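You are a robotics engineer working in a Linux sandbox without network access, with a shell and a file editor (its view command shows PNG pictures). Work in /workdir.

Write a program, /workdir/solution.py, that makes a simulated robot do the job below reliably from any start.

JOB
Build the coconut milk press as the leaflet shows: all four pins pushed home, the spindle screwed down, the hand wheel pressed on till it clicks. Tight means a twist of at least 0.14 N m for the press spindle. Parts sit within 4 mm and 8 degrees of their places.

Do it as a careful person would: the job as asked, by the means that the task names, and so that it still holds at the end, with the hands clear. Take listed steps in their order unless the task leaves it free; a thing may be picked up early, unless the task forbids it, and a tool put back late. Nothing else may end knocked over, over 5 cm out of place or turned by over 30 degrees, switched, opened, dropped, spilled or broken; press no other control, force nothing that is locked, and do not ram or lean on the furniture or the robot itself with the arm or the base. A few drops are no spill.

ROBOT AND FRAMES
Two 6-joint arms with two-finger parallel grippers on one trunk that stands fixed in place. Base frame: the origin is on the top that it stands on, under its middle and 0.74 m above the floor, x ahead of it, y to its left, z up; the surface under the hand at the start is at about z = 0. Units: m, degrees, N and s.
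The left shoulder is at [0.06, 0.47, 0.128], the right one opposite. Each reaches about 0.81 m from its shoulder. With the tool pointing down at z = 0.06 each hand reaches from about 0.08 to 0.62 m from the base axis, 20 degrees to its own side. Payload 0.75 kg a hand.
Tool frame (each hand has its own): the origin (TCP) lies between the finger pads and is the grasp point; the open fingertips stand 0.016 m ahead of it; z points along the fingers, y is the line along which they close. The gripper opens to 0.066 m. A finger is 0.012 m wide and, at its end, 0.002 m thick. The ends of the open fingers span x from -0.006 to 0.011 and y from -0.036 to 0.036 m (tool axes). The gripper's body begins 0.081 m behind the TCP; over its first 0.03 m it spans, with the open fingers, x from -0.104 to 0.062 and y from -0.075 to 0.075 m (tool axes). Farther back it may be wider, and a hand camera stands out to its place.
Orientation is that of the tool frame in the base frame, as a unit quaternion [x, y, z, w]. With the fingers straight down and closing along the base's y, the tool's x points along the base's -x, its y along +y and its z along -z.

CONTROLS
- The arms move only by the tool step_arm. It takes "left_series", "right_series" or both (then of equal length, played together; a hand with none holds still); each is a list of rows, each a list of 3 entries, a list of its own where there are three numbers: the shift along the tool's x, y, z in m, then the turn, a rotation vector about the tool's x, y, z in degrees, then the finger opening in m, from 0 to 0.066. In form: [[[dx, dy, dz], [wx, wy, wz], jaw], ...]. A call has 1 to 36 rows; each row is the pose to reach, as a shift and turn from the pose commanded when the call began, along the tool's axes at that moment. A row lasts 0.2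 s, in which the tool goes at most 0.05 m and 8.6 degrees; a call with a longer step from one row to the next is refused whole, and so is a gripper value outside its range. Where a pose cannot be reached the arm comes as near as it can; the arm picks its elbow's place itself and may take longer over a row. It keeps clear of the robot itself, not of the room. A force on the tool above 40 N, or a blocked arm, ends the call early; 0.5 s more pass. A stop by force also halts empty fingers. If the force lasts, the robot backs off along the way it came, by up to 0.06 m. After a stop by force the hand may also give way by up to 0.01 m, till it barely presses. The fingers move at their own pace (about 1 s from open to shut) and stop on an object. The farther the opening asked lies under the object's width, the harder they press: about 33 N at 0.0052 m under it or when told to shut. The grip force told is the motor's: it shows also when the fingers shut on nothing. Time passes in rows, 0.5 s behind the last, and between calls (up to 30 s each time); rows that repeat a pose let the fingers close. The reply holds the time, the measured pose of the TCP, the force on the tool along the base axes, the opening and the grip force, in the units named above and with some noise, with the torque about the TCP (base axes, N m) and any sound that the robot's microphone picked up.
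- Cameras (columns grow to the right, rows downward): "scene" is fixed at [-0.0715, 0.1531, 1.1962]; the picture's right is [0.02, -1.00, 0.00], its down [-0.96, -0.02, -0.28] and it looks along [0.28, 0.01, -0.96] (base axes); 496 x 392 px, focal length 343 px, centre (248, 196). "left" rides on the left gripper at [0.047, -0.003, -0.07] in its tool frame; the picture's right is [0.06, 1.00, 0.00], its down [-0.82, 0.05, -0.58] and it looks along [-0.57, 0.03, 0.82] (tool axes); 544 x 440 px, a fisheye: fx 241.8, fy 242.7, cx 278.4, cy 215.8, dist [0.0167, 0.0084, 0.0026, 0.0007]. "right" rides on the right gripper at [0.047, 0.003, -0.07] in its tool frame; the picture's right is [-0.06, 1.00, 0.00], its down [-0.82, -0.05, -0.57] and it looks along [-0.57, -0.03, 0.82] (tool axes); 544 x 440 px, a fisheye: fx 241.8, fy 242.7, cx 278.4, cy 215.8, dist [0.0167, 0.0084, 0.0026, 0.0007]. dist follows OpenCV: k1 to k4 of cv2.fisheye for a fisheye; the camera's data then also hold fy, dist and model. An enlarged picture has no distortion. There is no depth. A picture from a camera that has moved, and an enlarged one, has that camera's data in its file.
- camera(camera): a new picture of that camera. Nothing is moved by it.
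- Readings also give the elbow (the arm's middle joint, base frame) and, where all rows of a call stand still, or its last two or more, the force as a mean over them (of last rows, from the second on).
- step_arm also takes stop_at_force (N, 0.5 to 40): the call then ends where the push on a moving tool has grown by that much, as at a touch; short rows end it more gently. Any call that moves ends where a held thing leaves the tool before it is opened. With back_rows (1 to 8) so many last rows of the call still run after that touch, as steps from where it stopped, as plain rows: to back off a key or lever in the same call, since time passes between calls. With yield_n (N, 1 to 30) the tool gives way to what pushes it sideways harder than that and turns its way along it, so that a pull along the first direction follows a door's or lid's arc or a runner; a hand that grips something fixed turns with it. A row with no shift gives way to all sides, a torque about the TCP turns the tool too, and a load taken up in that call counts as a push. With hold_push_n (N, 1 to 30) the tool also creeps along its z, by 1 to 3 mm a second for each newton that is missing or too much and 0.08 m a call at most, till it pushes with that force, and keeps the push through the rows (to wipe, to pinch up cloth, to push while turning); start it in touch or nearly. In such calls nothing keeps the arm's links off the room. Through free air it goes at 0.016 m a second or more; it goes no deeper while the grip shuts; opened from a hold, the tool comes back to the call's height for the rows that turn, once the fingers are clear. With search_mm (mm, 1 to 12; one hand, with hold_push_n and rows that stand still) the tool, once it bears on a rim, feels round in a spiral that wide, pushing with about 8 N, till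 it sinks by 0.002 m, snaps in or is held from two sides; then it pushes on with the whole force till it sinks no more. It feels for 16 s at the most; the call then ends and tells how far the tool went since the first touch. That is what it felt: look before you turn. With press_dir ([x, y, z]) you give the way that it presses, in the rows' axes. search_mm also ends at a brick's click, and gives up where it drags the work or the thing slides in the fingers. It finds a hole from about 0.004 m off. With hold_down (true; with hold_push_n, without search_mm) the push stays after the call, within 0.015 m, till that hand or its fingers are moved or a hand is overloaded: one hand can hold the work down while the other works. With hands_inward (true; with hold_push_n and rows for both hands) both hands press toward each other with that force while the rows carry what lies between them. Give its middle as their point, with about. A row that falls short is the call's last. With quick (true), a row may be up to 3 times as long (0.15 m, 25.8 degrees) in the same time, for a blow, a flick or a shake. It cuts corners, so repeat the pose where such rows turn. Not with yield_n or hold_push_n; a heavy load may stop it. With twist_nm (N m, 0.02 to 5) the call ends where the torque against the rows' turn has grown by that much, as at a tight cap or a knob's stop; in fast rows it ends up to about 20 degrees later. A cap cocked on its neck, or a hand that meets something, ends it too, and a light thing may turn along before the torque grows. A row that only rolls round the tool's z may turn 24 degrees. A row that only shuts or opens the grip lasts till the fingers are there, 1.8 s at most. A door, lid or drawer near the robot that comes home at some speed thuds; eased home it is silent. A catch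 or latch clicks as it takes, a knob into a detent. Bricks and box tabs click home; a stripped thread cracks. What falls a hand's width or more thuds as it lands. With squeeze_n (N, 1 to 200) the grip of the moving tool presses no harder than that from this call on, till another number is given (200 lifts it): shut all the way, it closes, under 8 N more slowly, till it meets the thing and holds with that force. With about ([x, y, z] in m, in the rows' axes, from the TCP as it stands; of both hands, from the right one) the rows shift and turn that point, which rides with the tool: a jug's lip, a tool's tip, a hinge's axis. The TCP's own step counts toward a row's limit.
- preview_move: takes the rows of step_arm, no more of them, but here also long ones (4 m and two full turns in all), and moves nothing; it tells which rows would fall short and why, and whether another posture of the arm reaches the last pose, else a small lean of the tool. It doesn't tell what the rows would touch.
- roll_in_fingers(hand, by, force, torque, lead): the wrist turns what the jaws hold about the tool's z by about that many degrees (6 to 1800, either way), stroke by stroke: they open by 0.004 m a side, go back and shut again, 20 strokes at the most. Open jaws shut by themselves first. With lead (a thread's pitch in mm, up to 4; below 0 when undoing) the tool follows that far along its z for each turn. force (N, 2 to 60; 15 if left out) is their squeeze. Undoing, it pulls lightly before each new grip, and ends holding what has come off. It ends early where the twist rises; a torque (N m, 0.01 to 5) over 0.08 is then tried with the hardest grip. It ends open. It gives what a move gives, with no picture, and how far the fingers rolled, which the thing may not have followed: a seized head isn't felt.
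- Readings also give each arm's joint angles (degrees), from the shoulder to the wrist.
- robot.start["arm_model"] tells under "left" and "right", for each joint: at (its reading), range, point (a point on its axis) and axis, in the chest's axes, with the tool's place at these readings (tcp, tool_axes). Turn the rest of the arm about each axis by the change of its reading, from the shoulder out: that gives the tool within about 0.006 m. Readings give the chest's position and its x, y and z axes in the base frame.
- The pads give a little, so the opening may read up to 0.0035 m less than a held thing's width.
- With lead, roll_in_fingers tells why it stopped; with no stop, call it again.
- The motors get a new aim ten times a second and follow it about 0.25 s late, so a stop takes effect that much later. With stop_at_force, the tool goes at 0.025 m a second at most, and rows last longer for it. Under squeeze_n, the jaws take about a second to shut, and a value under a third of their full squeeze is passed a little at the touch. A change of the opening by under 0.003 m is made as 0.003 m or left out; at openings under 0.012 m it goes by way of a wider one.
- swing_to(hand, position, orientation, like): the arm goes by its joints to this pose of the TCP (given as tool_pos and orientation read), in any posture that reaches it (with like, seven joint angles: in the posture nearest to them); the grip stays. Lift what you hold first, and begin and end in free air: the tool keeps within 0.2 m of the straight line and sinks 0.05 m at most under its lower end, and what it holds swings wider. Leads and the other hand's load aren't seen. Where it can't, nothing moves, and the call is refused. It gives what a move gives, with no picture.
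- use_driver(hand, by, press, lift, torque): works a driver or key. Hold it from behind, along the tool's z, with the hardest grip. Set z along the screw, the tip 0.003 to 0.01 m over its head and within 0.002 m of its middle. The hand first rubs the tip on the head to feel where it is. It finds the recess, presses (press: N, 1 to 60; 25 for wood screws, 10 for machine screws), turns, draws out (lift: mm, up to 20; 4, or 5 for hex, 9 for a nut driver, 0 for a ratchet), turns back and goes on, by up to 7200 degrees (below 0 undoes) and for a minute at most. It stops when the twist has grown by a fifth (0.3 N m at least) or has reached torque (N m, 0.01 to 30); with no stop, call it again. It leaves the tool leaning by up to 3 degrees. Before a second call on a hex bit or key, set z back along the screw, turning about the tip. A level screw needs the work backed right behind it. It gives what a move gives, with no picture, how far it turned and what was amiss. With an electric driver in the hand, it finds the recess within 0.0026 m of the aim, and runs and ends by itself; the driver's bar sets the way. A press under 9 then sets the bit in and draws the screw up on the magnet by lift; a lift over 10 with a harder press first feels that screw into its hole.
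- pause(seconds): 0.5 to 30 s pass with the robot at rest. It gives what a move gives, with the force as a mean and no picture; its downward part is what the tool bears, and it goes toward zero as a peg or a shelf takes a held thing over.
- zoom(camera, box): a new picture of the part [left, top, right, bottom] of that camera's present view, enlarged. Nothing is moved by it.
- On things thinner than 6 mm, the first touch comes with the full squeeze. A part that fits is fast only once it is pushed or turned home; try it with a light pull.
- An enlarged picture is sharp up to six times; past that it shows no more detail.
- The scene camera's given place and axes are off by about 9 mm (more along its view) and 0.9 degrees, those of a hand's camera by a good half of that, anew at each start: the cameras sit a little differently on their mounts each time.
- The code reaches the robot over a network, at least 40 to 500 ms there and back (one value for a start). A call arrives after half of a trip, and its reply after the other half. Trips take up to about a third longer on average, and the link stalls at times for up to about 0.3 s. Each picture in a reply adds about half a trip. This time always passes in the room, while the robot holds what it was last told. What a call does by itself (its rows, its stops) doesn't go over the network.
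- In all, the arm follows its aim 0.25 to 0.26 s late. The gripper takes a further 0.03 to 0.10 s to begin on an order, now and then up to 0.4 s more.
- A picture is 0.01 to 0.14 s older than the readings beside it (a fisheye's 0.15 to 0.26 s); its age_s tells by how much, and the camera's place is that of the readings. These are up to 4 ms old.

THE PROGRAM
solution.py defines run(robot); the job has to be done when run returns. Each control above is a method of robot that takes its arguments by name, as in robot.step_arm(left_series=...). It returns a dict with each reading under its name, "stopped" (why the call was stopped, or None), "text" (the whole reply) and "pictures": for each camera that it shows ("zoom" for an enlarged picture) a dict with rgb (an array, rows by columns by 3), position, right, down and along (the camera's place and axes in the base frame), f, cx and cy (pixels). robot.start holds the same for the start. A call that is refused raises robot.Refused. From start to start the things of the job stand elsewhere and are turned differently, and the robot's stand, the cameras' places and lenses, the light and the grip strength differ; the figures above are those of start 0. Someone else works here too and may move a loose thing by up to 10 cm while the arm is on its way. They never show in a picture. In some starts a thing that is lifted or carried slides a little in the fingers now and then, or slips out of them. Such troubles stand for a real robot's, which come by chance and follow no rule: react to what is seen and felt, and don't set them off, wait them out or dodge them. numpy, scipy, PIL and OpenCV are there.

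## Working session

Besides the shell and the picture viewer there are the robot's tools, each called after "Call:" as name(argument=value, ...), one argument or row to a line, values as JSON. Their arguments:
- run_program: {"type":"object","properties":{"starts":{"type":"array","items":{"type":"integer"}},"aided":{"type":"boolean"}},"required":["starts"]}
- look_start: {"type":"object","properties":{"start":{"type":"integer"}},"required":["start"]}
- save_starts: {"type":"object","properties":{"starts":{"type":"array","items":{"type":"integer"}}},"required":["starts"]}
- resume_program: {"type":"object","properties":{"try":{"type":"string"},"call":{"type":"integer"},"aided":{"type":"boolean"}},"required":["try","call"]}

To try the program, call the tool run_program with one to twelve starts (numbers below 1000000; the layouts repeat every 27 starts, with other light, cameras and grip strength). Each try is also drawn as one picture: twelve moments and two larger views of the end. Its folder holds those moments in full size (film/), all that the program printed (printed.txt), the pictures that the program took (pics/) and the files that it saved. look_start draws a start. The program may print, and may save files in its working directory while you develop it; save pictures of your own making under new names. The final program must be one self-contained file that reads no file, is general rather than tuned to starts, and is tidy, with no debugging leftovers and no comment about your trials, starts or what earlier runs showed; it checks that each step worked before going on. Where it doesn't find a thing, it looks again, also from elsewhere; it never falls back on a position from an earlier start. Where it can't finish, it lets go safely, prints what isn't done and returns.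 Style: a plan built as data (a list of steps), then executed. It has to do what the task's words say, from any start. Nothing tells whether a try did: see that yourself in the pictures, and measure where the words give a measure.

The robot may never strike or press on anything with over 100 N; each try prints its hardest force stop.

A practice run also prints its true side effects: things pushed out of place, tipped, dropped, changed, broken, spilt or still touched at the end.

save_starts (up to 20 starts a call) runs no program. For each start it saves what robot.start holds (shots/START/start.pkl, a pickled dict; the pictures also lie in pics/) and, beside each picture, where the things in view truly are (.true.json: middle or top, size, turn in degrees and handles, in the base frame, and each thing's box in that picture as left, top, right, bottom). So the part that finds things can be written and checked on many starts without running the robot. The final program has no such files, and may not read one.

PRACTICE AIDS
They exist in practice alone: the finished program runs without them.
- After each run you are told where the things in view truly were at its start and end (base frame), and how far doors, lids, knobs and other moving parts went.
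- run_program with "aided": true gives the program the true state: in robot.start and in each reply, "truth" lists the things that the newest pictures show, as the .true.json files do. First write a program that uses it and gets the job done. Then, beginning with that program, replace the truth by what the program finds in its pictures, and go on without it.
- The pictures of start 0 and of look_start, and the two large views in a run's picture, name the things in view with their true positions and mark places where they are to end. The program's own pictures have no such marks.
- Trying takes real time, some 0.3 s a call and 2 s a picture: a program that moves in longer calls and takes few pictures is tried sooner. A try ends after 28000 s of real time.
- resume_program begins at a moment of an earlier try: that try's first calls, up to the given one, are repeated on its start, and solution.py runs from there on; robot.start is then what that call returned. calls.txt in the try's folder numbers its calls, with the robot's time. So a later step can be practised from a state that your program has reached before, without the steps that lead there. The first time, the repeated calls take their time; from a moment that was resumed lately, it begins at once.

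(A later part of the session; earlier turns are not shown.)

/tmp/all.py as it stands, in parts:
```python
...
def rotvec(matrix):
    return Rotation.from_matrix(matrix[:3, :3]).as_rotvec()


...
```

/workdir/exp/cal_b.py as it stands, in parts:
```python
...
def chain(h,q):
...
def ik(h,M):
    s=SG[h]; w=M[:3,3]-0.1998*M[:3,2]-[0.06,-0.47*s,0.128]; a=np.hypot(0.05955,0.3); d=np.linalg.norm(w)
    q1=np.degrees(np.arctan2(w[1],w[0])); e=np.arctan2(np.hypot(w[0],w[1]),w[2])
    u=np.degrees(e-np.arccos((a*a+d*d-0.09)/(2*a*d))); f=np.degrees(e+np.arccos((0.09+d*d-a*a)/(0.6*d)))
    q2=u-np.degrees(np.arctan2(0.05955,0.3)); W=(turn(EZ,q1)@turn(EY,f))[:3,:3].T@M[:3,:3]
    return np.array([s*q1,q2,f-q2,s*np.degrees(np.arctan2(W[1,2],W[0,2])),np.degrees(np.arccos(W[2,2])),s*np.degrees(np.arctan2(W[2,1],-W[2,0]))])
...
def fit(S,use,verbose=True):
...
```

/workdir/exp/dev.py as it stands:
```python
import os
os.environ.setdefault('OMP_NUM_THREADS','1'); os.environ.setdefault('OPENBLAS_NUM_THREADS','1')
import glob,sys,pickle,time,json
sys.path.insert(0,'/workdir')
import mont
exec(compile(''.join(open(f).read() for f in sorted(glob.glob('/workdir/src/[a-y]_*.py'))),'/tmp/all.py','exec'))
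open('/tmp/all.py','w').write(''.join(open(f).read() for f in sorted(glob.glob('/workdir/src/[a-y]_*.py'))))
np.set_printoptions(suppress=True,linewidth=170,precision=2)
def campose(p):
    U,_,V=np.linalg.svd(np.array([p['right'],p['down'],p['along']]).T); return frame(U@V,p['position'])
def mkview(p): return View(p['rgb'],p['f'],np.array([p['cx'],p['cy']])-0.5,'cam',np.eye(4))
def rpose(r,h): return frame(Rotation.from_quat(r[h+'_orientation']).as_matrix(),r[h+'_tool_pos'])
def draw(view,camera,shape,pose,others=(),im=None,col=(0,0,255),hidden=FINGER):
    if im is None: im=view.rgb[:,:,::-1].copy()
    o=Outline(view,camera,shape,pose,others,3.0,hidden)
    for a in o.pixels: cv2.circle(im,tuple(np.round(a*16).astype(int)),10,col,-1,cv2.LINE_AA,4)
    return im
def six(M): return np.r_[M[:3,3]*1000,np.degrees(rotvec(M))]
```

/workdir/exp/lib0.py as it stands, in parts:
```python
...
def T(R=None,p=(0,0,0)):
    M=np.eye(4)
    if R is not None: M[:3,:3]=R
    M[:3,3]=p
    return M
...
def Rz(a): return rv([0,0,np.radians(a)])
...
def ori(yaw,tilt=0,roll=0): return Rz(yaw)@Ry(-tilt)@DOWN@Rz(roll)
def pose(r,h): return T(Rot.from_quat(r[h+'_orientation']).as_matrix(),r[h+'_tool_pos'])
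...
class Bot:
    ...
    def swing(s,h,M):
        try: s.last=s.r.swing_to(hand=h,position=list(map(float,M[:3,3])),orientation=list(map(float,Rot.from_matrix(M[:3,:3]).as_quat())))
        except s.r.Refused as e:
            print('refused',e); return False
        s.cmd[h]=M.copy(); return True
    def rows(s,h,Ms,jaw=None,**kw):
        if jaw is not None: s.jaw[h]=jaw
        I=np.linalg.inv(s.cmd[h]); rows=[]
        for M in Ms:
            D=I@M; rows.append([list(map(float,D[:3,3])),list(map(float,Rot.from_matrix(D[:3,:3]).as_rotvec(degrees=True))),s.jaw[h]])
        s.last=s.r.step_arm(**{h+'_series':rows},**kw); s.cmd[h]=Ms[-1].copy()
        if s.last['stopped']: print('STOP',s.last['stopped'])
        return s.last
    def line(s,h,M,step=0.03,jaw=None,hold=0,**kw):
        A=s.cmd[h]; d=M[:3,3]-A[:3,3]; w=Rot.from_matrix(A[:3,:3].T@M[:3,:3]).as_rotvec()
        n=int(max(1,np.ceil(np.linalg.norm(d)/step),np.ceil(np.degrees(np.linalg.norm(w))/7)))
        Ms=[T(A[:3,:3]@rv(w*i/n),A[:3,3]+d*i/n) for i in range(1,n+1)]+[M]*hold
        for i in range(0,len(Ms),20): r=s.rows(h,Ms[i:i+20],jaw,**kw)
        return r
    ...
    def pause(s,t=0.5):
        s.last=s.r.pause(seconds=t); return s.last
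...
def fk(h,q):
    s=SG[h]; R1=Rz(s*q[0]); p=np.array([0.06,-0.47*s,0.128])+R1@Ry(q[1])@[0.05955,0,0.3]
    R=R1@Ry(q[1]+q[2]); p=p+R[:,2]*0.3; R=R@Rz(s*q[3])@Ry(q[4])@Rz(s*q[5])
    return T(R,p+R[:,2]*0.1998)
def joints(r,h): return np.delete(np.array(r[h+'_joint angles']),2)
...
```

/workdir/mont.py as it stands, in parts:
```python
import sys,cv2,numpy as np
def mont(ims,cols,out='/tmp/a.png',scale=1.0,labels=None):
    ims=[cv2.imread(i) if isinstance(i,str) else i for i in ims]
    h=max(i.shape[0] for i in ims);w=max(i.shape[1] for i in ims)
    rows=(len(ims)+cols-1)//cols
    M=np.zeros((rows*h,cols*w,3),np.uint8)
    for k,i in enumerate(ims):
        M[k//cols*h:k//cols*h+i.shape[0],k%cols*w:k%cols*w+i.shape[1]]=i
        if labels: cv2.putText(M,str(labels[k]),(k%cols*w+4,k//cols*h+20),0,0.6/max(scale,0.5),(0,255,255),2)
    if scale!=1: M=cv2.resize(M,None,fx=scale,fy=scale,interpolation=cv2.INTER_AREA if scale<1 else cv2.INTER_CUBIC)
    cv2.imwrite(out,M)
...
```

```bash
cd /workdir && cat > /tmp/t.py <<'E'
__name__='x'
exec(open('/workdir/exp/cal_b.py').read())
for S in (0,5):
    fit(S,('off','mount','comp','scale'))
    fit(S,('off','mount','comp','dir','gain','foot','len','scale'))
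E
time python3 /tmp/t.py; grep -h -i "pan\|spindle" runs/*start0/printed.txt | head -0; ls runs
```

```text
0 ('off', 'mount', 'comp', 'scale') rms [0.22 0.23 0.27 0.12 0.09 0.06] B [396.51 184.23  -0.63]
     ('left', 'off') [ 0.48 -0.    0.52 -0.89 -1.36 -1.02]
     ('left', 'mount') [ 2.74  2.06  8.28  0.01 -0.17 -0.04]
     ('left', 'comp') [ 0.    0.01 -0.06  0.31  0.08 -0.27]
     ('left', 'scale') [0.16]
     ('right', 'off') [-1.43 -0.57  0.46  3.6   1.11 -2.69]
     ('right', 'mount') [ 1.47 -2.1   1.6  -0.13  0.34 -0.05]
     ('right', 'comp') [ 0.    0.02 -0.1   0.13  0.24  0.33]
     ('right', 'scale') [0.17]
0 ('off', 'mount', 'comp', 'dir', 'gain', 'foot', 'len', 'scale') rms [0.13 0.15 0.19 0.06 0.05 0.03] B [395.93 185.45  -0.23]
     ('left', 'off') [ 0.55  0.03  1.16 -0.86 -1.33 -0.61]
     ('left', 'mount') [ 2.36  4.05  6.79 -0.02 -0.17 -0.08]
     ('left', 'comp') [-0.    0.01 -0.24 -0.28 -0.12 -0.07]
     ('left', 'dir') [ 0.    0.03  0.02  0.    0.01 -0.01]
     ('left', 'gain') [-0.14 -0.54 -0.   -0.17 -0.17 -0.01]
     ('left', 'foot') [-0.37  1.79 -1.22  0.25  0.04 -0.03]
     ('left', 'len') [-1.08 -0.62 -0.69]
     ('left', 'scale') [-0.14]
     ('right', 'off') [-0.95 -0.16 -0.19  3.51  0.85 -2.96]
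     ('right', 'mount') [ 1.73 -1.68  1.73 -0.04  0.3  -0.11]
     ('right', 'comp') [-0.    0.09 -0.12  0.73  0.47  0.14]
     ('right', 'dir') [ 0.01  0.   -0.01  0.01 -0.02 -0.01]
     ('right', 'gain') [-0.35 -0.49  0.3   0.82  0.3   0.  ]
     ('right', 'foot') [ 0.13 -1.84 -0.01  0.5   0.12 -0.06]
     ('right', 'len') [-0.38  0.96 -0.06]
     ('right', 'scale') [0.15]
5 ('off', 'mount', 'comp', 'scale') rms [0.22 0.31 0.3  0.09 0.13 0.04] B [396.71  84.    -0.29]
     ('left', 'off') [ 2.    0.37  0.25 -4.25 -1.66 -1.06]
     ('left', 'mount') [ -1.75   3.23 -13.46   0.16  -0.17   0.02]
     ('left', 'comp') [ 0.   -0.02 -0.04  0.18  0.06 -0.47]
     ('left', 'scale') [0.54]
     ('right', 'off') [ 0.66  0.2  -0.26 -2.61  0.15 -0.26]
     ('right', 'mount') [-6.01 -1.26 -7.28  0.39  0.63  0.49]
     ('right', 'comp') [ 0.   -0.01  0.05  0.06  0.2   0.87]
     ('right', 'scale') [0.48]
5 ('off', 'mount', 'comp', 'dir', 'gain', 'foot', 'len', 'scale') rms [0.2  0.21 0.2  0.07 0.1  0.03] B [397.19  84.01  -0.3 ]
     ('left', 'off') [ 1.75 -0.71  0.55 -4.23 -1.73 -1.25]
     ('left', 'mount') [ -0.81   3.05 -12.76   0.05  -0.28  -0.05]
     ('left', 'comp') [ 0.    0.1   0.12  0.27  0.08 -0.2 ]
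     ('left', 'dir') [-0.01 -0.   -0.01 -0.01 -0.01  0.03]
     ('left', 'gain') [-0.2  -1.17 -0.6   0.12 -0.13 -0.06]
     ('left', 'foot') [-0.27 -2.22 -0.45  0.32  0.02 -0.11]
     ('left', 'len') [ 0.15  0.62 -0.51]
     ('left', 'scale') [-0.12]
     ('right', 'off') [ 0.6  -0.02  0.35 -2.62  0.17 -0.37]
     ('right', 'mount') [-6.14 -0.53 -8.4   0.36  0.65  0.49]
     ('right', 'comp') [ 0.   -0.03 -0.07 -0.05  0.29 -0.17]
     ('right', 'dir') [-0.   -0.01  0.02  0.    0.03  0.  ]
     ('right', 'gain') [-0.17  0.58  0.1  -0.23 -0.08 -0.05]
     ('right', 'foot') [ 0.16  2.32 -0.21 -0.1   0.07  0.04]
     ('right', 'len') [-1.6   0.19 -0.47]
     ('right', 'scale') [0.3]
002_start0
003_start0
004_start0
005_start0
006_start0
006_start1
006_start5
006_start8
real	0m34.090s
user	0m33.061s
sys	0m0.097s
```

```bash
cd /workdir
cat > exp/e4.py <<'E'
def run(robot):
    b=Bot(robot); log=[]
    def go(q,n=1,tag=''):
        q0=b.q; 
        b.rows('left',[fk('left',q0+(q-q0)*(i+1)/n) for i in range(n)]); b.q=q; note(tag)
    def note(tag=''):
        log.append(dict(tag=tag,cmd=b.q.copy(),read={k:v for k,v in b.last.items() if k not in('pictures','truth')}))
    def wait(ts,tag=''):
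        for t in ts: b.pause(t); note(tag)
    for M in (T(ori(-45),[0.39,0.12,0.25]),T(ori(0),[0.3,0.47,0.25])):
        b.swing('left',M); b.q=ik('left',M); note('swing'); wait([.5,.5,1,2,4,8,16],'swing')
        q=b.q.copy(); d=np.array([3,-4,4,3,3,3.])
        go(q+d,3,'up'); wait([.5,.5,1,2,4,8,16],'up')
        go(q,3,'down'); wait([.5,.5,1,2,4,8,16],'down')
        for i in range(1,17): go(q+d*i/16,1,'stepup')
        for i in range(15,-1,-1): go(q+d*i/16,1,'stepdown')
    r=robot.preview_move(left_series=[[[0,0,0.01],[0,0,0],0.066]]); print(r['text']); print(b.last['text'])
    pickle.dump(log,open('log.pkl','wb'))
E
cat exp/lib0.py exp/e4.py > solution.py
```

```text
(no output)
```

Call:
run_program(
  starts=[1,2,3],
)

```text
start 1: the program ran to its end; ended at 299 s after 113 calls; force stops 0; side effects: none; picture: runs/007_start1/film.png
truly, at the start (base frame, m): steel cup middle [0.317, -0.297, 0.017], turned 131.0 degrees; spouted drip pan middle [0.429, -0.122, 0.011], turned -93.0 degrees; drain disc middle [0.453, -0.27, 0.015], turned -27.0 degrees; perforated sleeve middle [0.243, -0.152, 0.029], turned -3.0 degrees; wooden plunger middle [0.442, 0.534, 0.035], turned -132.0 degrees; pine upright middle [0.513, 0.145, 0.086], turned -172.0 degrees; pine upright middle [0.297, 0.467, 0.086], turned -169.0 degrees; cross beam middle [0.349, 0.251, 0.016], turned -1.0 degrees; cross pin middle [0.264, 0.418, 0.014], turned -88.0 degrees; cross pin middle [0.265, 0.382, 0.014], turned -88.0 degrees; cross pin middle [0.267, 0.346, 0.014], turned -88.0 degrees; cross pin middle [0.268, 0.31, 0.014], turned -88.0 degrees; press spindle middle [0.591, 0.291, 0.013], turned -23.0 degrees; hand wheel middle [0.149, 0.342, 0.015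], turned -87.0 degrees; steel spindle middle [0.385, -0.545, 0.085], turned -90.0 degrees; brass back plate middle [0.435, -0.395, 0.02], turned 0.0 degrees
truly, at the end (base frame, m): steel cup middle [0.317, -0.297, 0.017], turned 131.0 degrees; spouted drip pan middle [0.429, -0.122, 0.011], turned -93.0 degrees; drain disc middle [0.453, -0.27, 0.015], turned -27.0 degrees; perforated sleeve middle [0.243, -0.152, 0.029], turned -3.0 degrees; wooden plunger middle [0.442, 0.534, 0.035], turned -132.0 degrees; pine upright middle [0.513, 0.145, 0.086], turned -172.0 degrees; pine upright middle [0.297, 0.467, 0.086], turned -169.0 degrees; cross beam middle [0.349, 0.251, 0.016], turned -1.0 degrees; cross pin middle [0.264, 0.418, 0.014], turned -88.0 degrees; cross pin middle [0.265, 0.382, 0.014], turned -88.0 degrees; cross pin middle [0.267, 0.346, 0.014], turned -88.0 degrees; cross pin middle [0.268, 0.31, 0.014], turned -88.0 degrees; press spindle middle [0.591, 0.291, 0.013], turned -23.0 degrees; hand wheel middle [0.149, 0.342, 0.015], turned -87.0 degrees; steel spindle middle [0.385, -0.545, 0.085], turned -90.0 degrees; brass back plate middle [0.435, -0.395, 0.02], turned 0.0 degrees
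every row is in reach
clock: 299.0
left_tool_pos: [0.297, 0.469, 0.2456]
left_orientation: [0.001, 1.0, 0.001, -0.009]
left_wrist_force: [-3.8, -0.4, -2.5]
left_wrist_torque: [-0.04, 0.29, 0.0]
left_width: 0.0659
left_grasp_force: 0.1
left_joint angles: [0.3, -22.4, 0.0, 109.1, -0.1, 94.3, 0.1]
left_elbow: [0.0009, 0.4701, 0.4278]
right_tool_pos: [0.396, -0.4697, 0.2049]
right_orientation: [0.0, 1.0, -0.002, -0.004]
right_wrist_force: [0.3, 0.7, -0.2]
right_wrist_torque: [0.02, 0.02, 0.02]
right_width: 0.0659
right_grasp_force: 0.1
right_joint angles: [0.2, -4.0, 0.0, 99.1, -0.2, 85.3, 0.1]
right_elbow: [0.099, -0.47, 0.4311]
left joints allow a turn about the tool's z of: [170.0, -170.0]
chest position: [0.0001, -0.0001, 0.128]
chest axes: [[1.0, 0.0, 0.0], [0.0, 1.0, 0.0], [0.0, 0.0, 1.0]]

start 2: the program ran to its end; ended at 281 s after 113 calls; force stops 0; side effects: none; picture: runs/007_start2/film.png
truly, at the start (base frame, m): steel cup middle [0.222, -0.042, 0.017], turned 151.0 degrees; spouted drip pan middle [0.434, -0.13, 0.011], turned -90.0 degrees; drain disc middle [0.444, -0.268, 0.015], turned 22.0 degrees; perforated sleeve middle [0.133, 0.129, 0.029], turned 40.0 degrees; wooden plunger middle [0.343, 0.55, 0.035], turned 174.0 degrees; pine upright middle [0.432, 0.435, 0.086], turned 24.0 degrees; pine upright middle [0.476, 0.11, 0.086], turned -163.0 degrees; cross beam middle [0.526, 0.244, 0.016], turned -21.0 degrees; cross pin middle [0.221, 0.467, 0.014], turned -66.0 degrees; cross pin middle [0.236, 0.434, 0.014], turned -66.0 degrees; cross pin middle [0.25, 0.401, 0.014], turned -66.0 degrees; cross pin middle [0.265, 0.368, 0.014], turned -66.0 degrees; press spindle middle [0.171, 0.267, 0.013], turned 161.0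 degrees; hand wheel middle [0.593, 0.5, 0.015], turned 96.0 degrees; steel spindle middle [0.385, -0.545, 0.085], turned -90.0 degrees; brass back plate middle [0.435, -0.395, 0.02], turned 0.0 degrees
truly, at the end (base frame, m): steel cup middle [0.222, -0.042, 0.017], turned 151.0 degrees; spouted drip pan middle [0.434, -0.13, 0.011], turned -90.0 degrees; drain disc middle [0.444, -0.268, 0.015], turned 22.0 degrees; perforated sleeve middle [0.133, 0.129, 0.029], turned 40.0 degrees; wooden plunger middle [0.343, 0.55, 0.035], turned 174.0 degrees; pine upright middle [0.432, 0.435, 0.086], turned 24.0 degrees; pine upright middle [0.476, 0.11, 0.086], turned -163.0 degrees; cross beam middle [0.526, 0.244, 0.016], turned -21.0 degrees; cross pin middle [0.221, 0.467, 0.014], turned -66.0 degrees; cross pin middle [0.236, 0.434, 0.014], turned -66.0 degrees; cross pin middle [0.25, 0.401, 0.014], turned -66.0 degrees; cross pin middle [0.265, 0.368, 0.014], turned -66.0 degrees; press spindle middle [0.171, 0.267, 0.013], turned 161.0 degrees; hand wheel middle [0.593, 0.5, 0.015], turned 96.0 degrees; steel spindle middle [0.385, -0.545, 0.085], turned -90.0 degrees; brass back plate middle [0.435, -0.395, 0.02], turned 0.0 degrees
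every row is in reach
clock: 281.2
left_tool_pos: [0.2967, 0.4689, 0.2471]
left_orientation: [-0.001, 1.0, -0.002, -0.007]
left_wrist_force: [-5.9, -0.8, -3.3]
left_wrist_torque: [-0.04, 0.21, 0.04]
left_width: 0.0661
left_grasp_force: 0.2
left_joint angles: [0.1, -22.5, 0.0, 108.9, 0.2, 94.5, 0.1]
left_elbow: [0.0001, 0.4699, 0.4282]
right_tool_pos: [0.3954, -0.4707, 0.2041]
right_orientation: [-0.002, 1.0, -0.003, -0.005]
right_wrist_force: [-0.3, 0.1, -0.3]
right_wrist_torque: [-0.05, -0.02, 0.01]
right_width: 0.0661
right_grasp_force: 0.1
right_joint angles: [0.1, -3.9, 0.0, 99.2, -0.4, 85.4, 0.0]
right_elbow: [0.0992, -0.4699, 0.4308]
left joints allow a turn about the tool's z of: [170.0, -170.0]
chest position: [-0.0003, 0.0001, 0.1279]
chest axes: [[1.0, 0.0, 0.0], [0.0, 1.0, 0.0], [0.0, 0.0, 1.0]]

start 3: the program ran to its end; ended at 286 s after 113 calls; force stops 0; side effects: none; picture: runs/007_start3/film.png
truly, at the start (base frame, m): steel cup middle [0.269, -0.087, 0.017], turned 111.0 degrees; spouted drip pan middle [0.434, -0.13, 0.011], turned -90.0 degrees; drain disc middle [0.403, -0.282, 0.015], turned -11.0 degrees; perforated sleeve middle [0.179, -0.247, 0.029], turned 9.0 degrees; wooden plunger middle [0.413, 0.523, 0.035], turned 30.0 degrees; pine upright middle [0.057, 0.224, 0.086], turned 142.0 degrees; pine upright middle [0.111, 0.223, 0.086], turned 149.0 degrees; cross beam middle [0.36, 0.261, 0.016], turned 3.0 degrees; cross pin middle [0.261, 0.486, 0.014], turned -104.0 degrees; cross pin middle [0.252, 0.451, 0.014], turned -104.0 degrees; cross pin middle [0.243, 0.416, 0.014], turned -104.0 degrees; cross pin middle [0.234, 0.381, 0.014], turned -104.0 degrees; press spindle middle [0.612, 0.375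, 0.013], turned -28.0 degrees; hand wheel middle [0.537, 0.551, 0.015], turned 90.0 degrees; steel spindle middle [0.385, -0.545, 0.085], turned -90.0 degrees; brass back plate middle [0.435, -0.395, 0.02], turned 0.0 degrees
truly, at the end (base frame, m): steel cup middle [0.269, -0.087, 0.017], turned 111.0 degrees; spouted drip pan middle [0.434, -0.13, 0.011], turned -90.0 degrees; drain disc middle [0.403, -0.282, 0.015], turned -11.0 degrees; perforated sleeve middle [0.179, -0.247, 0.029], turned 9.0 degrees; wooden plunger middle [0.413, 0.523, 0.035], turned 30.0 degrees; pine upright middle [0.057, 0.224, 0.086], turned 142.0 degrees; pine upright middle [0.111, 0.223, 0.086], turned 149.0 degrees; cross beam middle [0.36, 0.261, 0.016], turned 3.0 degrees; cross pin middle [0.261, 0.486, 0.014], turned -104.0 degrees; cross pin middle [0.252, 0.451, 0.014], turned -104.0 degrees; cross pin middle [0.243, 0.416, 0.014], turned -104.0 degrees; cross pin middle [0.234, 0.381, 0.014], turned -104.0 degrees; press spindle middle [0.612, 0.375, 0.013], turned -28.0 degrees; hand wheel middle [0.537, 0.551, 0.015], turned 90.0 degrees; steel spindle middle [0.385, -0.545, 0.085], turned -90.0 degrees; brass back plate middle [0.435, -0.395, 0.02], turned 0.0 degrees
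every row is in reach
clock: 285.7
left_tool_pos: [0.2964, 0.4703, 0.2453]
left_orientation: [0.0, 1.0, -0.002, -0.01]
left_wrist_force: [-6.9, -0.1, -4.6]
left_wrist_torque: [-0.05, 0.24, -0.01]
left_width: 0.066
left_grasp_force: 0.0
left_joint angles: [-0.2, -22.3, 0.0, 109.1, 0.2, 94.4, -0.3]
left_elbow: [0.001, 0.47, 0.4282]
right_tool_pos: [0.396, -0.4705, 0.2052]
right_orientation: [-0.003, 1.0, -0.001, -0.007]
right_wrist_force: [0.0, -0.4, 0.3]
right_wrist_torque: [0.0, -0.02, 0.02]
right_width: 0.066
right_grasp_force: 0.1
right_joint angles: [0.0, -3.7, 0.0, 98.8, -0.1, 85.8, -0.3]
right_elbow: [0.1, -0.47, 0.4311]
left joints allow a turn about the tool's z of: [170.0, -170.0]
chest position: [-0.0, 0.0, 0.1282]
chest axes: [[1.0, 0.0, 0.0], [0.0, 1.0, 0.0], [0.0, 0.0, 1.0]]
```

```bash
cd /workdir && cat > /tmp/t.py <<'E'
exec(open('exp/lib0.py').read())
np.set_printoptions(suppress=True,linewidth=170,precision=2)
from scipy.optimize import least_squares
def est(r,h='left'):
    q0=joints(r,h); M=pose(r,h)
    def f(q):
        F=fk(h,q); return np.r_[(F[:3,3]-M[:3,3])/1e-4,Rot.from_matrix(F[:3,:3].T@M[:3,:3]).as_rotvec(degrees=True)/0.06,(q-q0)/0.05]
    return least_squares(f,q0).x
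import sys
for S in (1,):
    L=pickle.load(open(f'runs/007_start{S}/log.pkl','rb'))
    t0=0;tag=None
    for e in L[:56]:
        r=e['read']; q=est(r)
        if e['tag']!=tag: t0=r['clock']; tag=e['tag']
        print(e['tag'][:7].ljust(7),'%4.1f'%(r['clock']-t0),e['cmd']-q,np.array(r['left_wrist_force']))
for S in (2,3):
    L=pickle.load(open(f'runs/007_start{S}/log.pkl','rb'))
    for i in (8,9,15,16,17,23,39,55,64,65,71,72,73,79,95,111):
        e=L[i];r=e['read']; q=est(r); print(S,e['tag'][:7].ljust(7),e['cmd']-q)
E
python3 /tmp/t.py
```

```text
swing    0.0 [ 0.06 -0.26 -0.91  0.19  0.19 -0.44] [-11.9  11.6  -8.8]
swing    1.3 [ 0.07 -0.35 -0.74  0.09  0.15 -0.34] [-8.6  8.5 -5.5]
swing    2.5 [ 0.07 -0.35 -0.75  0.09  0.14 -0.35] [-7.3  7.2 -3.8]
swing    4.3 [ 0.05 -0.38 -0.68  0.09  0.13 -0.34] [-5.4  6.9 -4.8]
swing    7.1 [ 0.03 -0.41 -0.63  0.11  0.13 -0.34] [-4.6  5.7 -2.9]
swing   11.9 [ 0.01 -0.46 -0.54  0.08  0.17 -0.35] [-3.5  3.6 -1.1]
swing   20.7 [-0.01 -0.58 -0.45  0.09  0.14 -0.36] [-2.7  3.1  0.3]
swing   37.5 [-0.02 -0.72 -0.43  0.01  0.14 -0.33] [-1.2  1.8  0.1]
up       0.0 [ 0.03 -2.61  0.44  0.38  0.22 -0.12] [ 11.2 -12.6   5.7]
up       1.3 [ 0.03 -2.55  0.32  0.32  0.21 -0.13] [ 10.5 -12.2   4.8]
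up       2.6 [ 0.03 -2.51  0.29  0.32  0.17 -0.13] [ 9.6 -9.9  4.8]
up       4.4 [ 0.02 -2.44  0.22  0.31  0.14 -0.14] [ 9.  -9.7  3.8]
up       7.2 [-0.   -2.36  0.17  0.28  0.1  -0.15] [ 7.4 -8.8  3.3]
up      12.0 [-0.02 -2.25  0.08  0.28  0.07 -0.16] [ 5.4 -7.3  1.7]
up      20.7 [-0.08 -2.05 -0.01  0.29  0.   -0.12] [ 4.2 -3.8  0.8]
up      37.5 [-0.11 -1.77  0.    0.28 -0.09 -0.14] [ 2.5 -3.   0.9]
down     0.0 [-0.15 -0.51 -0.56 -0.02 -0.48  0.  ] [-10.8  10.3  -7. ]
down     1.3 [-0.15 -0.57 -0.26  0.01 -0.46 -0.06] [-10.3  11.5  -7.1]
down     2.6 [-0.15 -0.62 -0.16  0.01 -0.49 -0.06] [-7.9  8.8 -5.5]
down     4.4 [-0.15 -0.63 -0.13  0.03 -0.45  0.01] [-9.2  8.  -4.4]
down     7.2 [-0.12 -0.7  -0.03  0.04 -0.47 -0.04] [-6.1  6.9 -3.8]
down    12.0 [-0.09 -0.75  0.04  0.02 -0.43 -0.03] [-4.6  4.9 -1.8]
down    20.8 [-0.04 -0.85  0.11  0.07 -0.37 -0.  ] [-3.5  2.1 -1. ]
down    37.5 [-0.04 -1.01  0.21  0.1  -0.42 -0.  ] [-1.3  2.3 -0.5]
stepup   0.0 [ 0.09 -1.27  0.47  0.29 -0.22  0.16] [ 6.1 -4.6  4.5]
stepup   1.1 [ 0.03 -1.55 -0.44  0.27  0.3   0.05] [ 6.  -7.2  4.6]
stepup   2.1 [ 0.08 -1.81 -0.44  0.17  0.45  0.03] [ 8.5 -8.9  4.1]
stepup   3.1 [ 0.24 -2.02 -0.46  0.08  0.57  0.08] [ 11.2 -12.1   5.4]
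stepup   4.1 [ 0.15 -2.29 -0.31  0.01  0.26  0.1 ] [ 3.  -2.2 -2.8]
stepup   5.1 [ 0.2  -2.48 -0.07  0.15  0.37  0.27] [ 12.1 -11.5   5.1]
stepup   6.1 [ 0.1  -2.41 -0.13  0.21  0.53  0.1 ] [ 11.9 -13.    6.6]
stepup   7.1 [ 0.2  -2.48 -0.13  0.14  0.12  0.05] [ 6.2 -6.3  0.3]
stepup   8.0 [ 0.07 -2.62  0.16  0.31  0.19 -0.07] [ 10.7 -10.5   4.4]
stepup   9.0 [ 0.03 -2.47 -0.05  0.36  0.41  0.05] [ 10.9 -12.8   6. ]
stepup  10.1 [ 0.04 -2.58  0.02  0.24 -0.   -0.05] [ 4.5 -4.2  0.1]
stepup  11.0 [-0.01 -2.57  0.1   0.35  0.13 -0.08] [ 10.9 -11.7   6. ]
stepup  12.2 [ 0.05 -2.12 -0.7   0.04  0.34  0.  ] [ 3.  -2.8 -1.2]
stepup  13.3 [ 0.13 -2.21 -0.57  0.22  0.37 -0.02] [ 10.8 -11.7   5.5]
stepup  14.3 [ 0.09 -2.43 -0.35  0.34  0.43  0.11] [ 8.  -8.7  1.7]
stepup  15.3 [ 0.03 -2.23 -0.44  0.27  0.22  0.05] [-0.7  0.4 -6.1]
stepdow  0.0 [-0.17 -1.99 -0.61  0.04 -0.25 -0.22] [-0.6  1.3 -3. ]
stepdow  1.0 [-0.17 -1.73 -0.55  0.05  0.13 -0.12] [ 6.8 -7.7  4.8]
stepdow  2.0 [-0.14 -1.43 -0.81 -0.14 -0.01 -0.06] [-5.4  4.9 -5.9]
stepdow  3.0 [-0.09 -1.14 -0.64 -0.24 -0.2   0.04] [-5.3  6.6 -5.3]
stepdow  4.0 [-0.21 -0.88 -0.81 -0.1  -0.12  0.03] [-4.6  4.6 -3.3]
stepdow  5.0 [-0.14 -0.64 -0.91 -0.13 -0.03  0.03] [-1.3  1.8 -1.1]
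stepdow  6.0 [-0.13 -0.39 -0.74 -0.26 -0.11 -0.18] [-10.2   9.9  -7.6]
stepdow  7.0 [-0.23 -0.34 -0.65  0.09 -0.28 -0.15] [-8.1  9.2 -4.4]
stepdow  8.0 [-0.11 -0.58 -0.41 -0.09 -0.48 -0.03] [-9.9 11.  -6.7]
stepdow  9.0 [-0.16 -0.39 -0.56 -0.18 -0.38 -0.1 ] [-10.   10.2  -6.1]
stepdow 10.0 [-0.21 -0.21 -0.79  0.07 -0.25 -0.12] [-6.9  6.6 -4.6]
stepdow 11.0 [-0.16 -0.55 -0.24 -0.05 -0.4   0.04] [-10.8  11.6  -8.6]
stepdow 12.0 [-0.15 -0.56 -0.31  0.07 -0.35  0.02] [-6.1  6.5 -2.7]
stepdow 13.0 [-0.13 -0.51 -0.56 -0.13 -0.3   0.04] [-6.   7.8 -3.5]
stepdow 14.0 [-0.13 -0.42 -0.66 -0.32 -0.13  0.17] [-10.6  11.6  -8.4]
stepdow 15.0 [-0.24 -0.26 -0.83 -0.03 -0.14 -0.1 ] [-9.9 10.1 -6.7]
2 up      [-0.03 -2.9   0.5   0.28 -0.02  0.06]
2 up      [-0.1  -2.81  0.35  0.29  0.04 -0.02]
2 up      [-0.2  -1.93  0.13  0.2  -0.18 -0.08]
2 down    [-0.17 -0.03 -1.06 -0.18 -0.16 -0.25]
2 down    [-0.15 -0.17 -0.86 -0.2  -0.17 -0.24]
2 down    [ 0.01 -0.6  -0.63 -0.12  0.03 -0.15]
2 stepup  [ 0.25 -2.6  -0.16  0.01  0.32  0.39]
2 stepdow [ 0.01 -0.26 -0.56 -0.12 -0.15  0.05]
2 up      [ 0.2  -0.7  -0.04  0.11  0.08  0.35]
2 up      [ 0.09 -0.63 -0.15  0.12 -0.04  0.4 ]
2 up      [-0.01 -0.09 -0.48  0.01 -0.11  0.29]
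2 down    [-0.44  0.35 -0.6  -0.03 -0.7  -0.42]
2 down    [-0.29  0.33 -0.5   0.   -0.62 -0.3 ]
2 down    [-0.18  0.05 -0.16  0.1  -0.47 -0.23]
2 stepup  [-0.03 -1.06 -0.21  0.19  0.49  0.15]
2 stepdow [-0.08  0.11 -0.65 -0.22 -0.3  -0.14]
3 up      [ 0.16 -2.36 -0.06  0.2   0.51  0.03]
3 up      [ 0.12 -2.3  -0.23  0.19  0.5  -0.05]
3 up      [-0.02 -1.51 -0.48  0.1   0.3  -0.01]
3 down    [-0.01 -0.52 -0.4  -0.38 -0.58  0.02]
3 down    [-0.02 -0.62 -0.21 -0.3  -0.58 -0.02]
3 down    [ 0.1  -1.05  0.22 -0.26 -0.49  0.07]
3 stepup  [ 0.12 -2.23 -0.24  0.1   0.51  0.17]
3 stepdow [-0.22 -0.39 -0.65 -0.08 -0.28  0.07]
3 up      [ 0.15 -1.27  0.15  0.31  0.18  0.29]
3 up      [ 0.13 -1.2   0.06  0.29  0.16  0.27]
3 up      [-0.   -0.67 -0.33  0.18 -0.02  0.2 ]
3 down    [-0.02  0.08 -0.83 -0.23 -0.4   0.09]
3 down    [ 0.06  0.01 -0.76 -0.19 -0.32  0.18]
3 down    [ 0.07 -0.27 -0.24 -0.13 -0.21  0.19]
3 stepup  [ 0.23 -1.05  0.04  0.21  0.39  0.1 ]
3 stepdow [ 0.24 -0.05 -0.87 -0.2  -0.26  0.27]
```

```bash
cd /workdir && cat > /tmp/t.py <<'E'
__name__='x'
exec(open('/workdir/exp/cal_b.py').read())
import matplotlib
E
python3 /tmp/t.py 2>&1 | tail -1
cat > exp/fr.py <<'E'
__name__='x'
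exec(open('/workdir/exp/cal_b.py').read())
def est(r,h='left'):
    q0=np.delete(np.array(r[h+'_joint angles']),2); M=rpose(r,h)
    def f(q):
        F=chain(h,q)[1]; return np.r_[(F[:3,3]-M[:3,3])/1e-4,np.degrees(rotvec(inv(F)@M))/0.1,(q-q0)/0.1]
    return least_squares(f,q0).x
def jac(h,q):
    F,M=chain(h,q); return np.array([np.r_[np.cross(f[:3,:3]@a,M[:3,3]-f[:3,3]),f[:3,:3]@a] for f,a in F]).T
def plot(series,out='/tmp/a.png',W=1400,H=170):
    im=np.full((H*len(series),W,3),255,np.uint8)
    cols=[(0,0,200),(0,140,0),(200,0,0),(0,0,0),(150,0,150)]
    for k,(name,ys) in enumerate(series):
        lo=min(np.min(y) for y in ys); hi=max(np.max(y) for y in ys)+1e-9
        cv2.putText(im,'%s [%.2f, %.2f]'%(name,lo,hi),(4,k*H+14),0,0.5,(0,0,0),1)
        z=int(k*H+H-5-(0-lo)/(hi-lo)*(H-22))
        if lo<0<hi: cv2.line(im,(0,z),(W,z),(200,200,200))
        for y,c in zip(ys,cols):
            P=np.c_[np.linspace(5,W-5,len(y)),k*H+H-5-(np.array(y)-lo)/(hi-lo)*(H-22)].astype(np.int32)
            cv2.polylines(im,[P],False,c,1,cv2.LINE_AA)
            for p in P: cv2.circle(im,tuple(p),2,c,-1)
    cv2.imwrite(out,im)
E
cat > /tmp/t.py <<'E'
exec(open('/workdir/exp/fr.py').read())
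L=pickle.load(open(f'runs/007_start1/log.pkl','rb'))
Q=np.array([est(e['read']) for e in L]); C=np.array([e['cmd'] for e in L])
TAU=np.array([jac('left',q).T@np.r_[e['read']['left_wrist_force'],e['read']['left_wrist_torque']] for q,e in zip(Q,L)])
RAW=np.array([np.delete(np.array(e['read']['left_joint angles']),2) for e in L])
S=[]
for j in range(6):
    k=[1,.55,.6,3,1.5,3][j]
    S.append((f'j{j+1} red cmd-q, green -tau*{k} blue cmd-raw',[C[:,j]-Q[:,j],-TAU[:,j]*k,C[:,j]-RAW[:,j]]))
plot(S)
E
python3 /tmp/t.py
```

```text
ModuleNotFoundError: No module named 'matplotlib'
```

View /tmp/a.png

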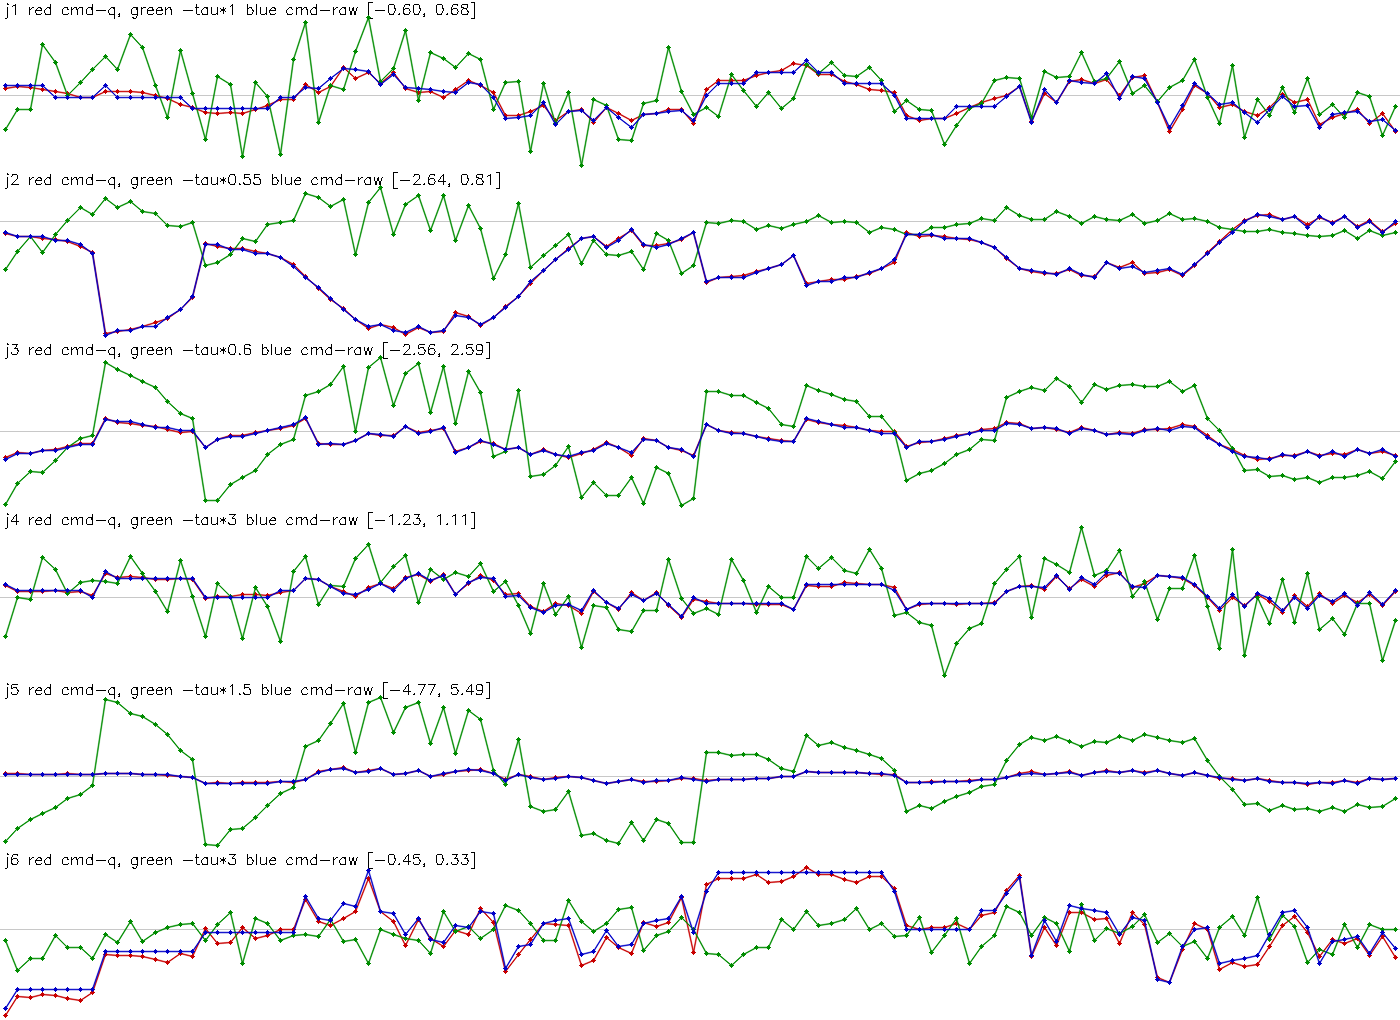

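```bash
cd /workdir && cat > exp/e5.py <<'E'
def run(robot):
    b=Bot(robot); log=[]
    def note(tag=''):
        log.append(dict(tag=tag,cmd=b.cmd['left'].copy(),read={k:v for k,v in b.last.items() if k not in('pictures','truth')}))
    M=T(ori(-45),[0.33,0.2,0.25])
    b.swing('left',M); b.pause(30); b.pause(30); note('swing')
    for i in range(10): b.rows('left',[b.cmd['left']]); note('zero')
    for i in range(6): b.rows('left',[b.cmd['left']]*5); note('zero5')
    for i in range(6): b.rows('left',[b.cmd['left']],jaw=0.03+0.02*(i%2)); note('jaw')
    for d in (1e-5,1e-4,5e-4,2e-3):
        for i in range(12): b.rows('left',[T(None,[0,0,d*(i%2)])@M]); note('z%g'%d)
    for i in range(12): b.rows('left',[T(None,[0,0,0.0005])@M,M]); note('loop')
    for i in range(12): b.rows('left',[M@T(Rz(0.2*(i%2)))]); note('roll')
    for i in range(12): b.rows('left',[T(None,[0,0,0.0005*(i%2)])@M]*8); note('long')
    for i in range(8): b.rows('left',[T(None,[0,0,0.0005*(i%2)])@M],stop_at_force=35); note('saf')
    for i in range(8): b.swing('left',T(None,[0,0,0.0005*(i%2)])@M); note('swing')
    pickle.dump(log,open('log.pkl','wb'))
E
cat exp/lib0.py exp/e5.py > solution.py
```

```text
(no output)
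```

Call:
run_program(
  starts=[1],
)

```text
start 1: the program ran to its end; ended at 210 s after 125 calls; force stops 0; side effects: none; picture: runs/008_start1/film.png
truly, at the start (base frame, m): steel cup middle [0.317, -0.297, 0.017], turned 131.0 degrees; spouted drip pan middle [0.429, -0.122, 0.011], turned -93.0 degrees; drain disc middle [0.453, -0.27, 0.015], turned -27.0 degrees; perforated sleeve middle [0.243, -0.152, 0.029], turned -3.0 degrees; wooden plunger middle [0.442, 0.534, 0.035], turned -132.0 degrees; pine upright middle [0.513, 0.145, 0.086], turned -172.0 degrees; pine upright middle [0.297, 0.467, 0.086], turned -169.0 degrees; cross beam middle [0.349, 0.251, 0.016], turned -1.0 degrees; cross pin middle [0.264, 0.418, 0.014], turned -88.0 degrees; cross pin middle [0.265, 0.382, 0.014], turned -88.0 degrees; cross pin middle [0.267, 0.346, 0.014], turned -88.0 degrees; cross pin middle [0.268, 0.31, 0.014], turned -88.0 degrees; press spindle middle [0.591, 0.291, 0.013], turned -23.0 degrees; hand wheel middle [0.149, 0.342, 0.015], turned -87.0 degrees; steel spindle middle [0.385, -0.545, 0.085], turned -90.0 degrees; brass back plate middle [0.435, -0.395, 0.02], turned 0.0 degrees
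truly, at the end (base frame, m): steel cup middle [0.317, -0.297, 0.017], turned 131.0 degrees; spouted drip pan middle [0.429, -0.122, 0.011], turned -93.0 degrees; drain disc middle [0.453, -0.27, 0.015], turned -27.0 degrees; perforated sleeve middle [0.243, -0.152, 0.029], turned -3.0 degrees; wooden plunger middle [0.442, 0.534, 0.035], turned -132.0 degrees; pine upright middle [0.513, 0.145, 0.086], turned -172.0 degrees; pine upright middle [0.297, 0.467, 0.086], turned -169.0 degrees; cross beam middle [0.349, 0.251, 0.016], turned -1.0 degrees; cross pin middle [0.264, 0.418, 0.014], turned -88.0 degrees; cross pin middle [0.265, 0.382, 0.014], turned -88.0 degrees; cross pin middle [0.267, 0.346, 0.014], turned -88.0 degrees; cross pin middle [0.268, 0.31, 0.014], turned -88.0 degrees; press spindle middle [0.591, 0.291, 0.013], turned -23.0 degrees; hand wheel middle [0.149, 0.342, 0.015], turned -87.0 degrees; steel spindle middle [0.385, -0.545, 0.085], turned -90.0 degrees; brass back plate middle [0.435, -0.395, 0.02], turned 0.0 degrees
```

```bash
cd /workdir && cat > /tmp/t.py <<'E'
exec(open('/workdir/exp/fr.py').read())
L=pickle.load(open(f'runs/008_start1/log.pkl','rb'))
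E=np.array([six(inv(e['cmd'])@rpose(e['read'],'left')) for e in L])
tags=[e['tag'] for e in L]; T=np.array([i>0 and tags[i]!=tags[i-1] for i in range(len(L))])*1.
print([(t,tags.index(t)) for t in dict.fromkeys(tags)])
plot([(n,[E[:,j]]) for j,n in enumerate(['x','y','z','rx','ry','rz'])]+[('tag',[T])],H=130)
E
python3 /tmp/t.py
```

```text
[('swing', 0), ('zero', 1), ('zero5', 11), ('jaw', 17), ('z1e-05', 23), ('z0.0001', 35), ('z0.0005', 47), ('z0.002', 59), ('loop', 71), ('roll', 83), ('long', 95), ('saf', 107)]
```

View /tmp/a.png

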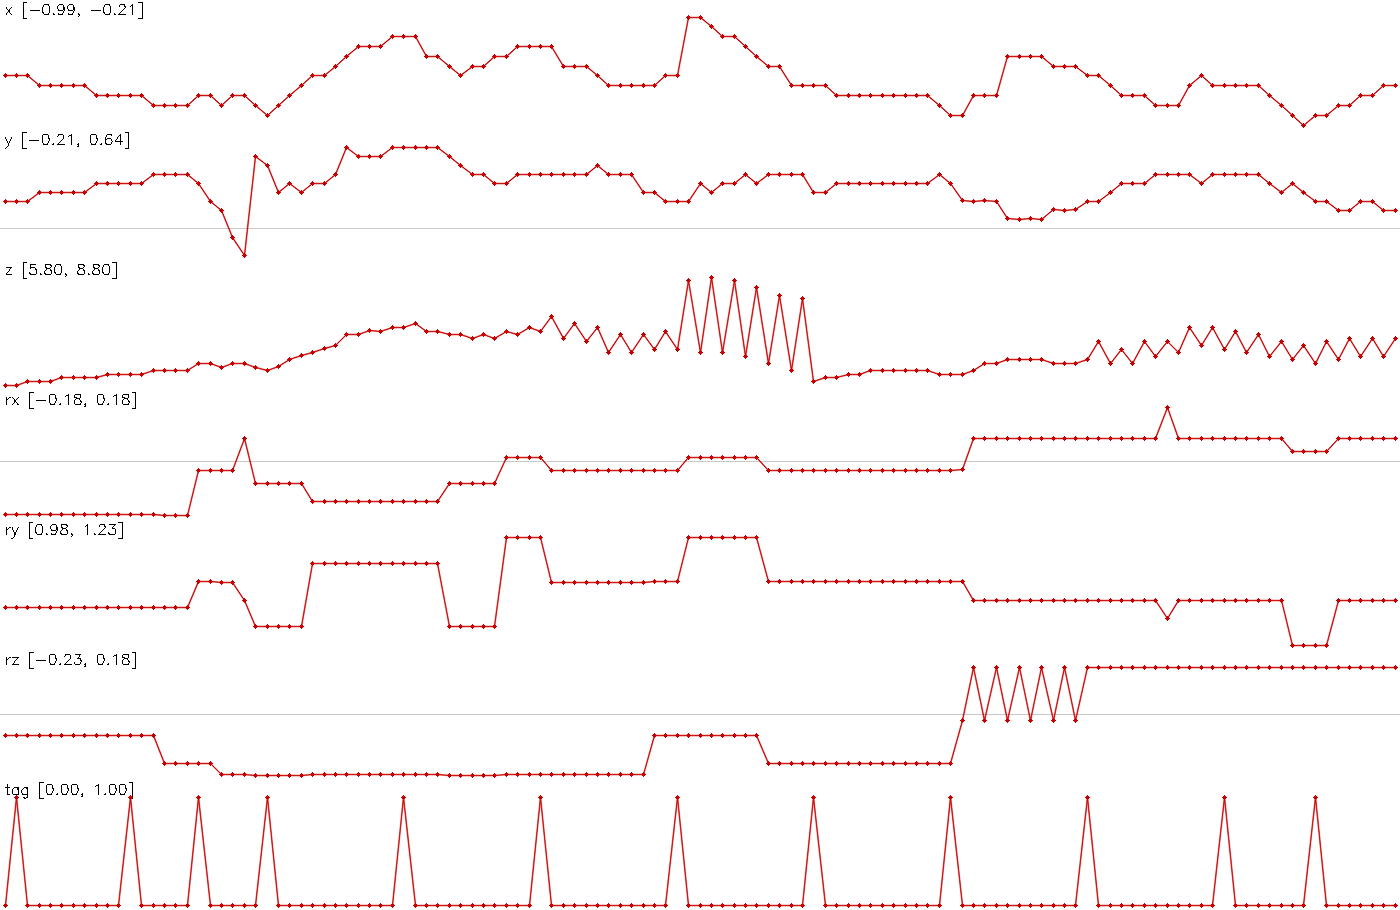

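```bash
cd /workdir && cat > /tmp/t.py <<'E'
exec(open('/workdir/exp/fr.py').read())
L=pickle.load(open(f'runs/008_start1/log.pkl','rb'))
E=np.array([np.r_[np.array(e['read']['left_wrist_force'])@e['cmd'][:3,:3],np.array(e['read']['left_wrist_torque'])@e['cmd'][:3,:3]] for e in L])
tags=[e['tag'] for e in L]; T=np.array([i>0 and tags[i]!=tags[i-1] for i in range(len(L))])*1.
plot([(n,[E[:,j]]) for j,n in enumerate(['x','y','z','rx','ry','rz'])]+[('tag',[T])],H=110)
print(L[12]['read']['text'][:900])
E
python3 /tmp/t.py
```

```text
clock: 76.5
left_tool_pos: [0.3308, 0.1997, 0.2439]
left_orientation: [0.382, 0.924, 0.005, -0.008]
left_wrist_force: [0.1, -0.4, 0.6]
left_mean force: [-0.16, -0.19, 0.16]
left_wrist_torque: [0.05, 0.02, 0.0]
left_width: 0.0659
left_grasp_force: 0.1
left_joint angles: [45.0, 5.4, 0.0, 80.4, -0.2, 95.4, 0.1]
left_elbow: [0.1221, 0.408, 0.421]
right_tool_pos: [0.3957, -0.47, 0.2048]
right_orientation: [0.0, 1.0, -0.002, -0.004]
right_wrist_force: [0.6, 0.3, 0.0]
right_mean force: [0.0, 0.05, -0.02]
right_wrist_torque: [-0.03, 0.01, -0.02]
right_width: 0.0659
right_grasp_force: 0.0
right_joint angles: [0.1, -4.0, 0.0, 99.2, -0.2, 85.3, 0.1]
right_elbow: [0.0982, -0.4701, 0.431]
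left joints allow a turn about the tool's z of: [170.0, -170.0]
chest position: [0.0001, -0.0001, 0.128]
chest axes: [[1.0, 0.0, 0.0], [0.0, 1.0, 0.0], [0.0, 0.0, 1.0]]
```

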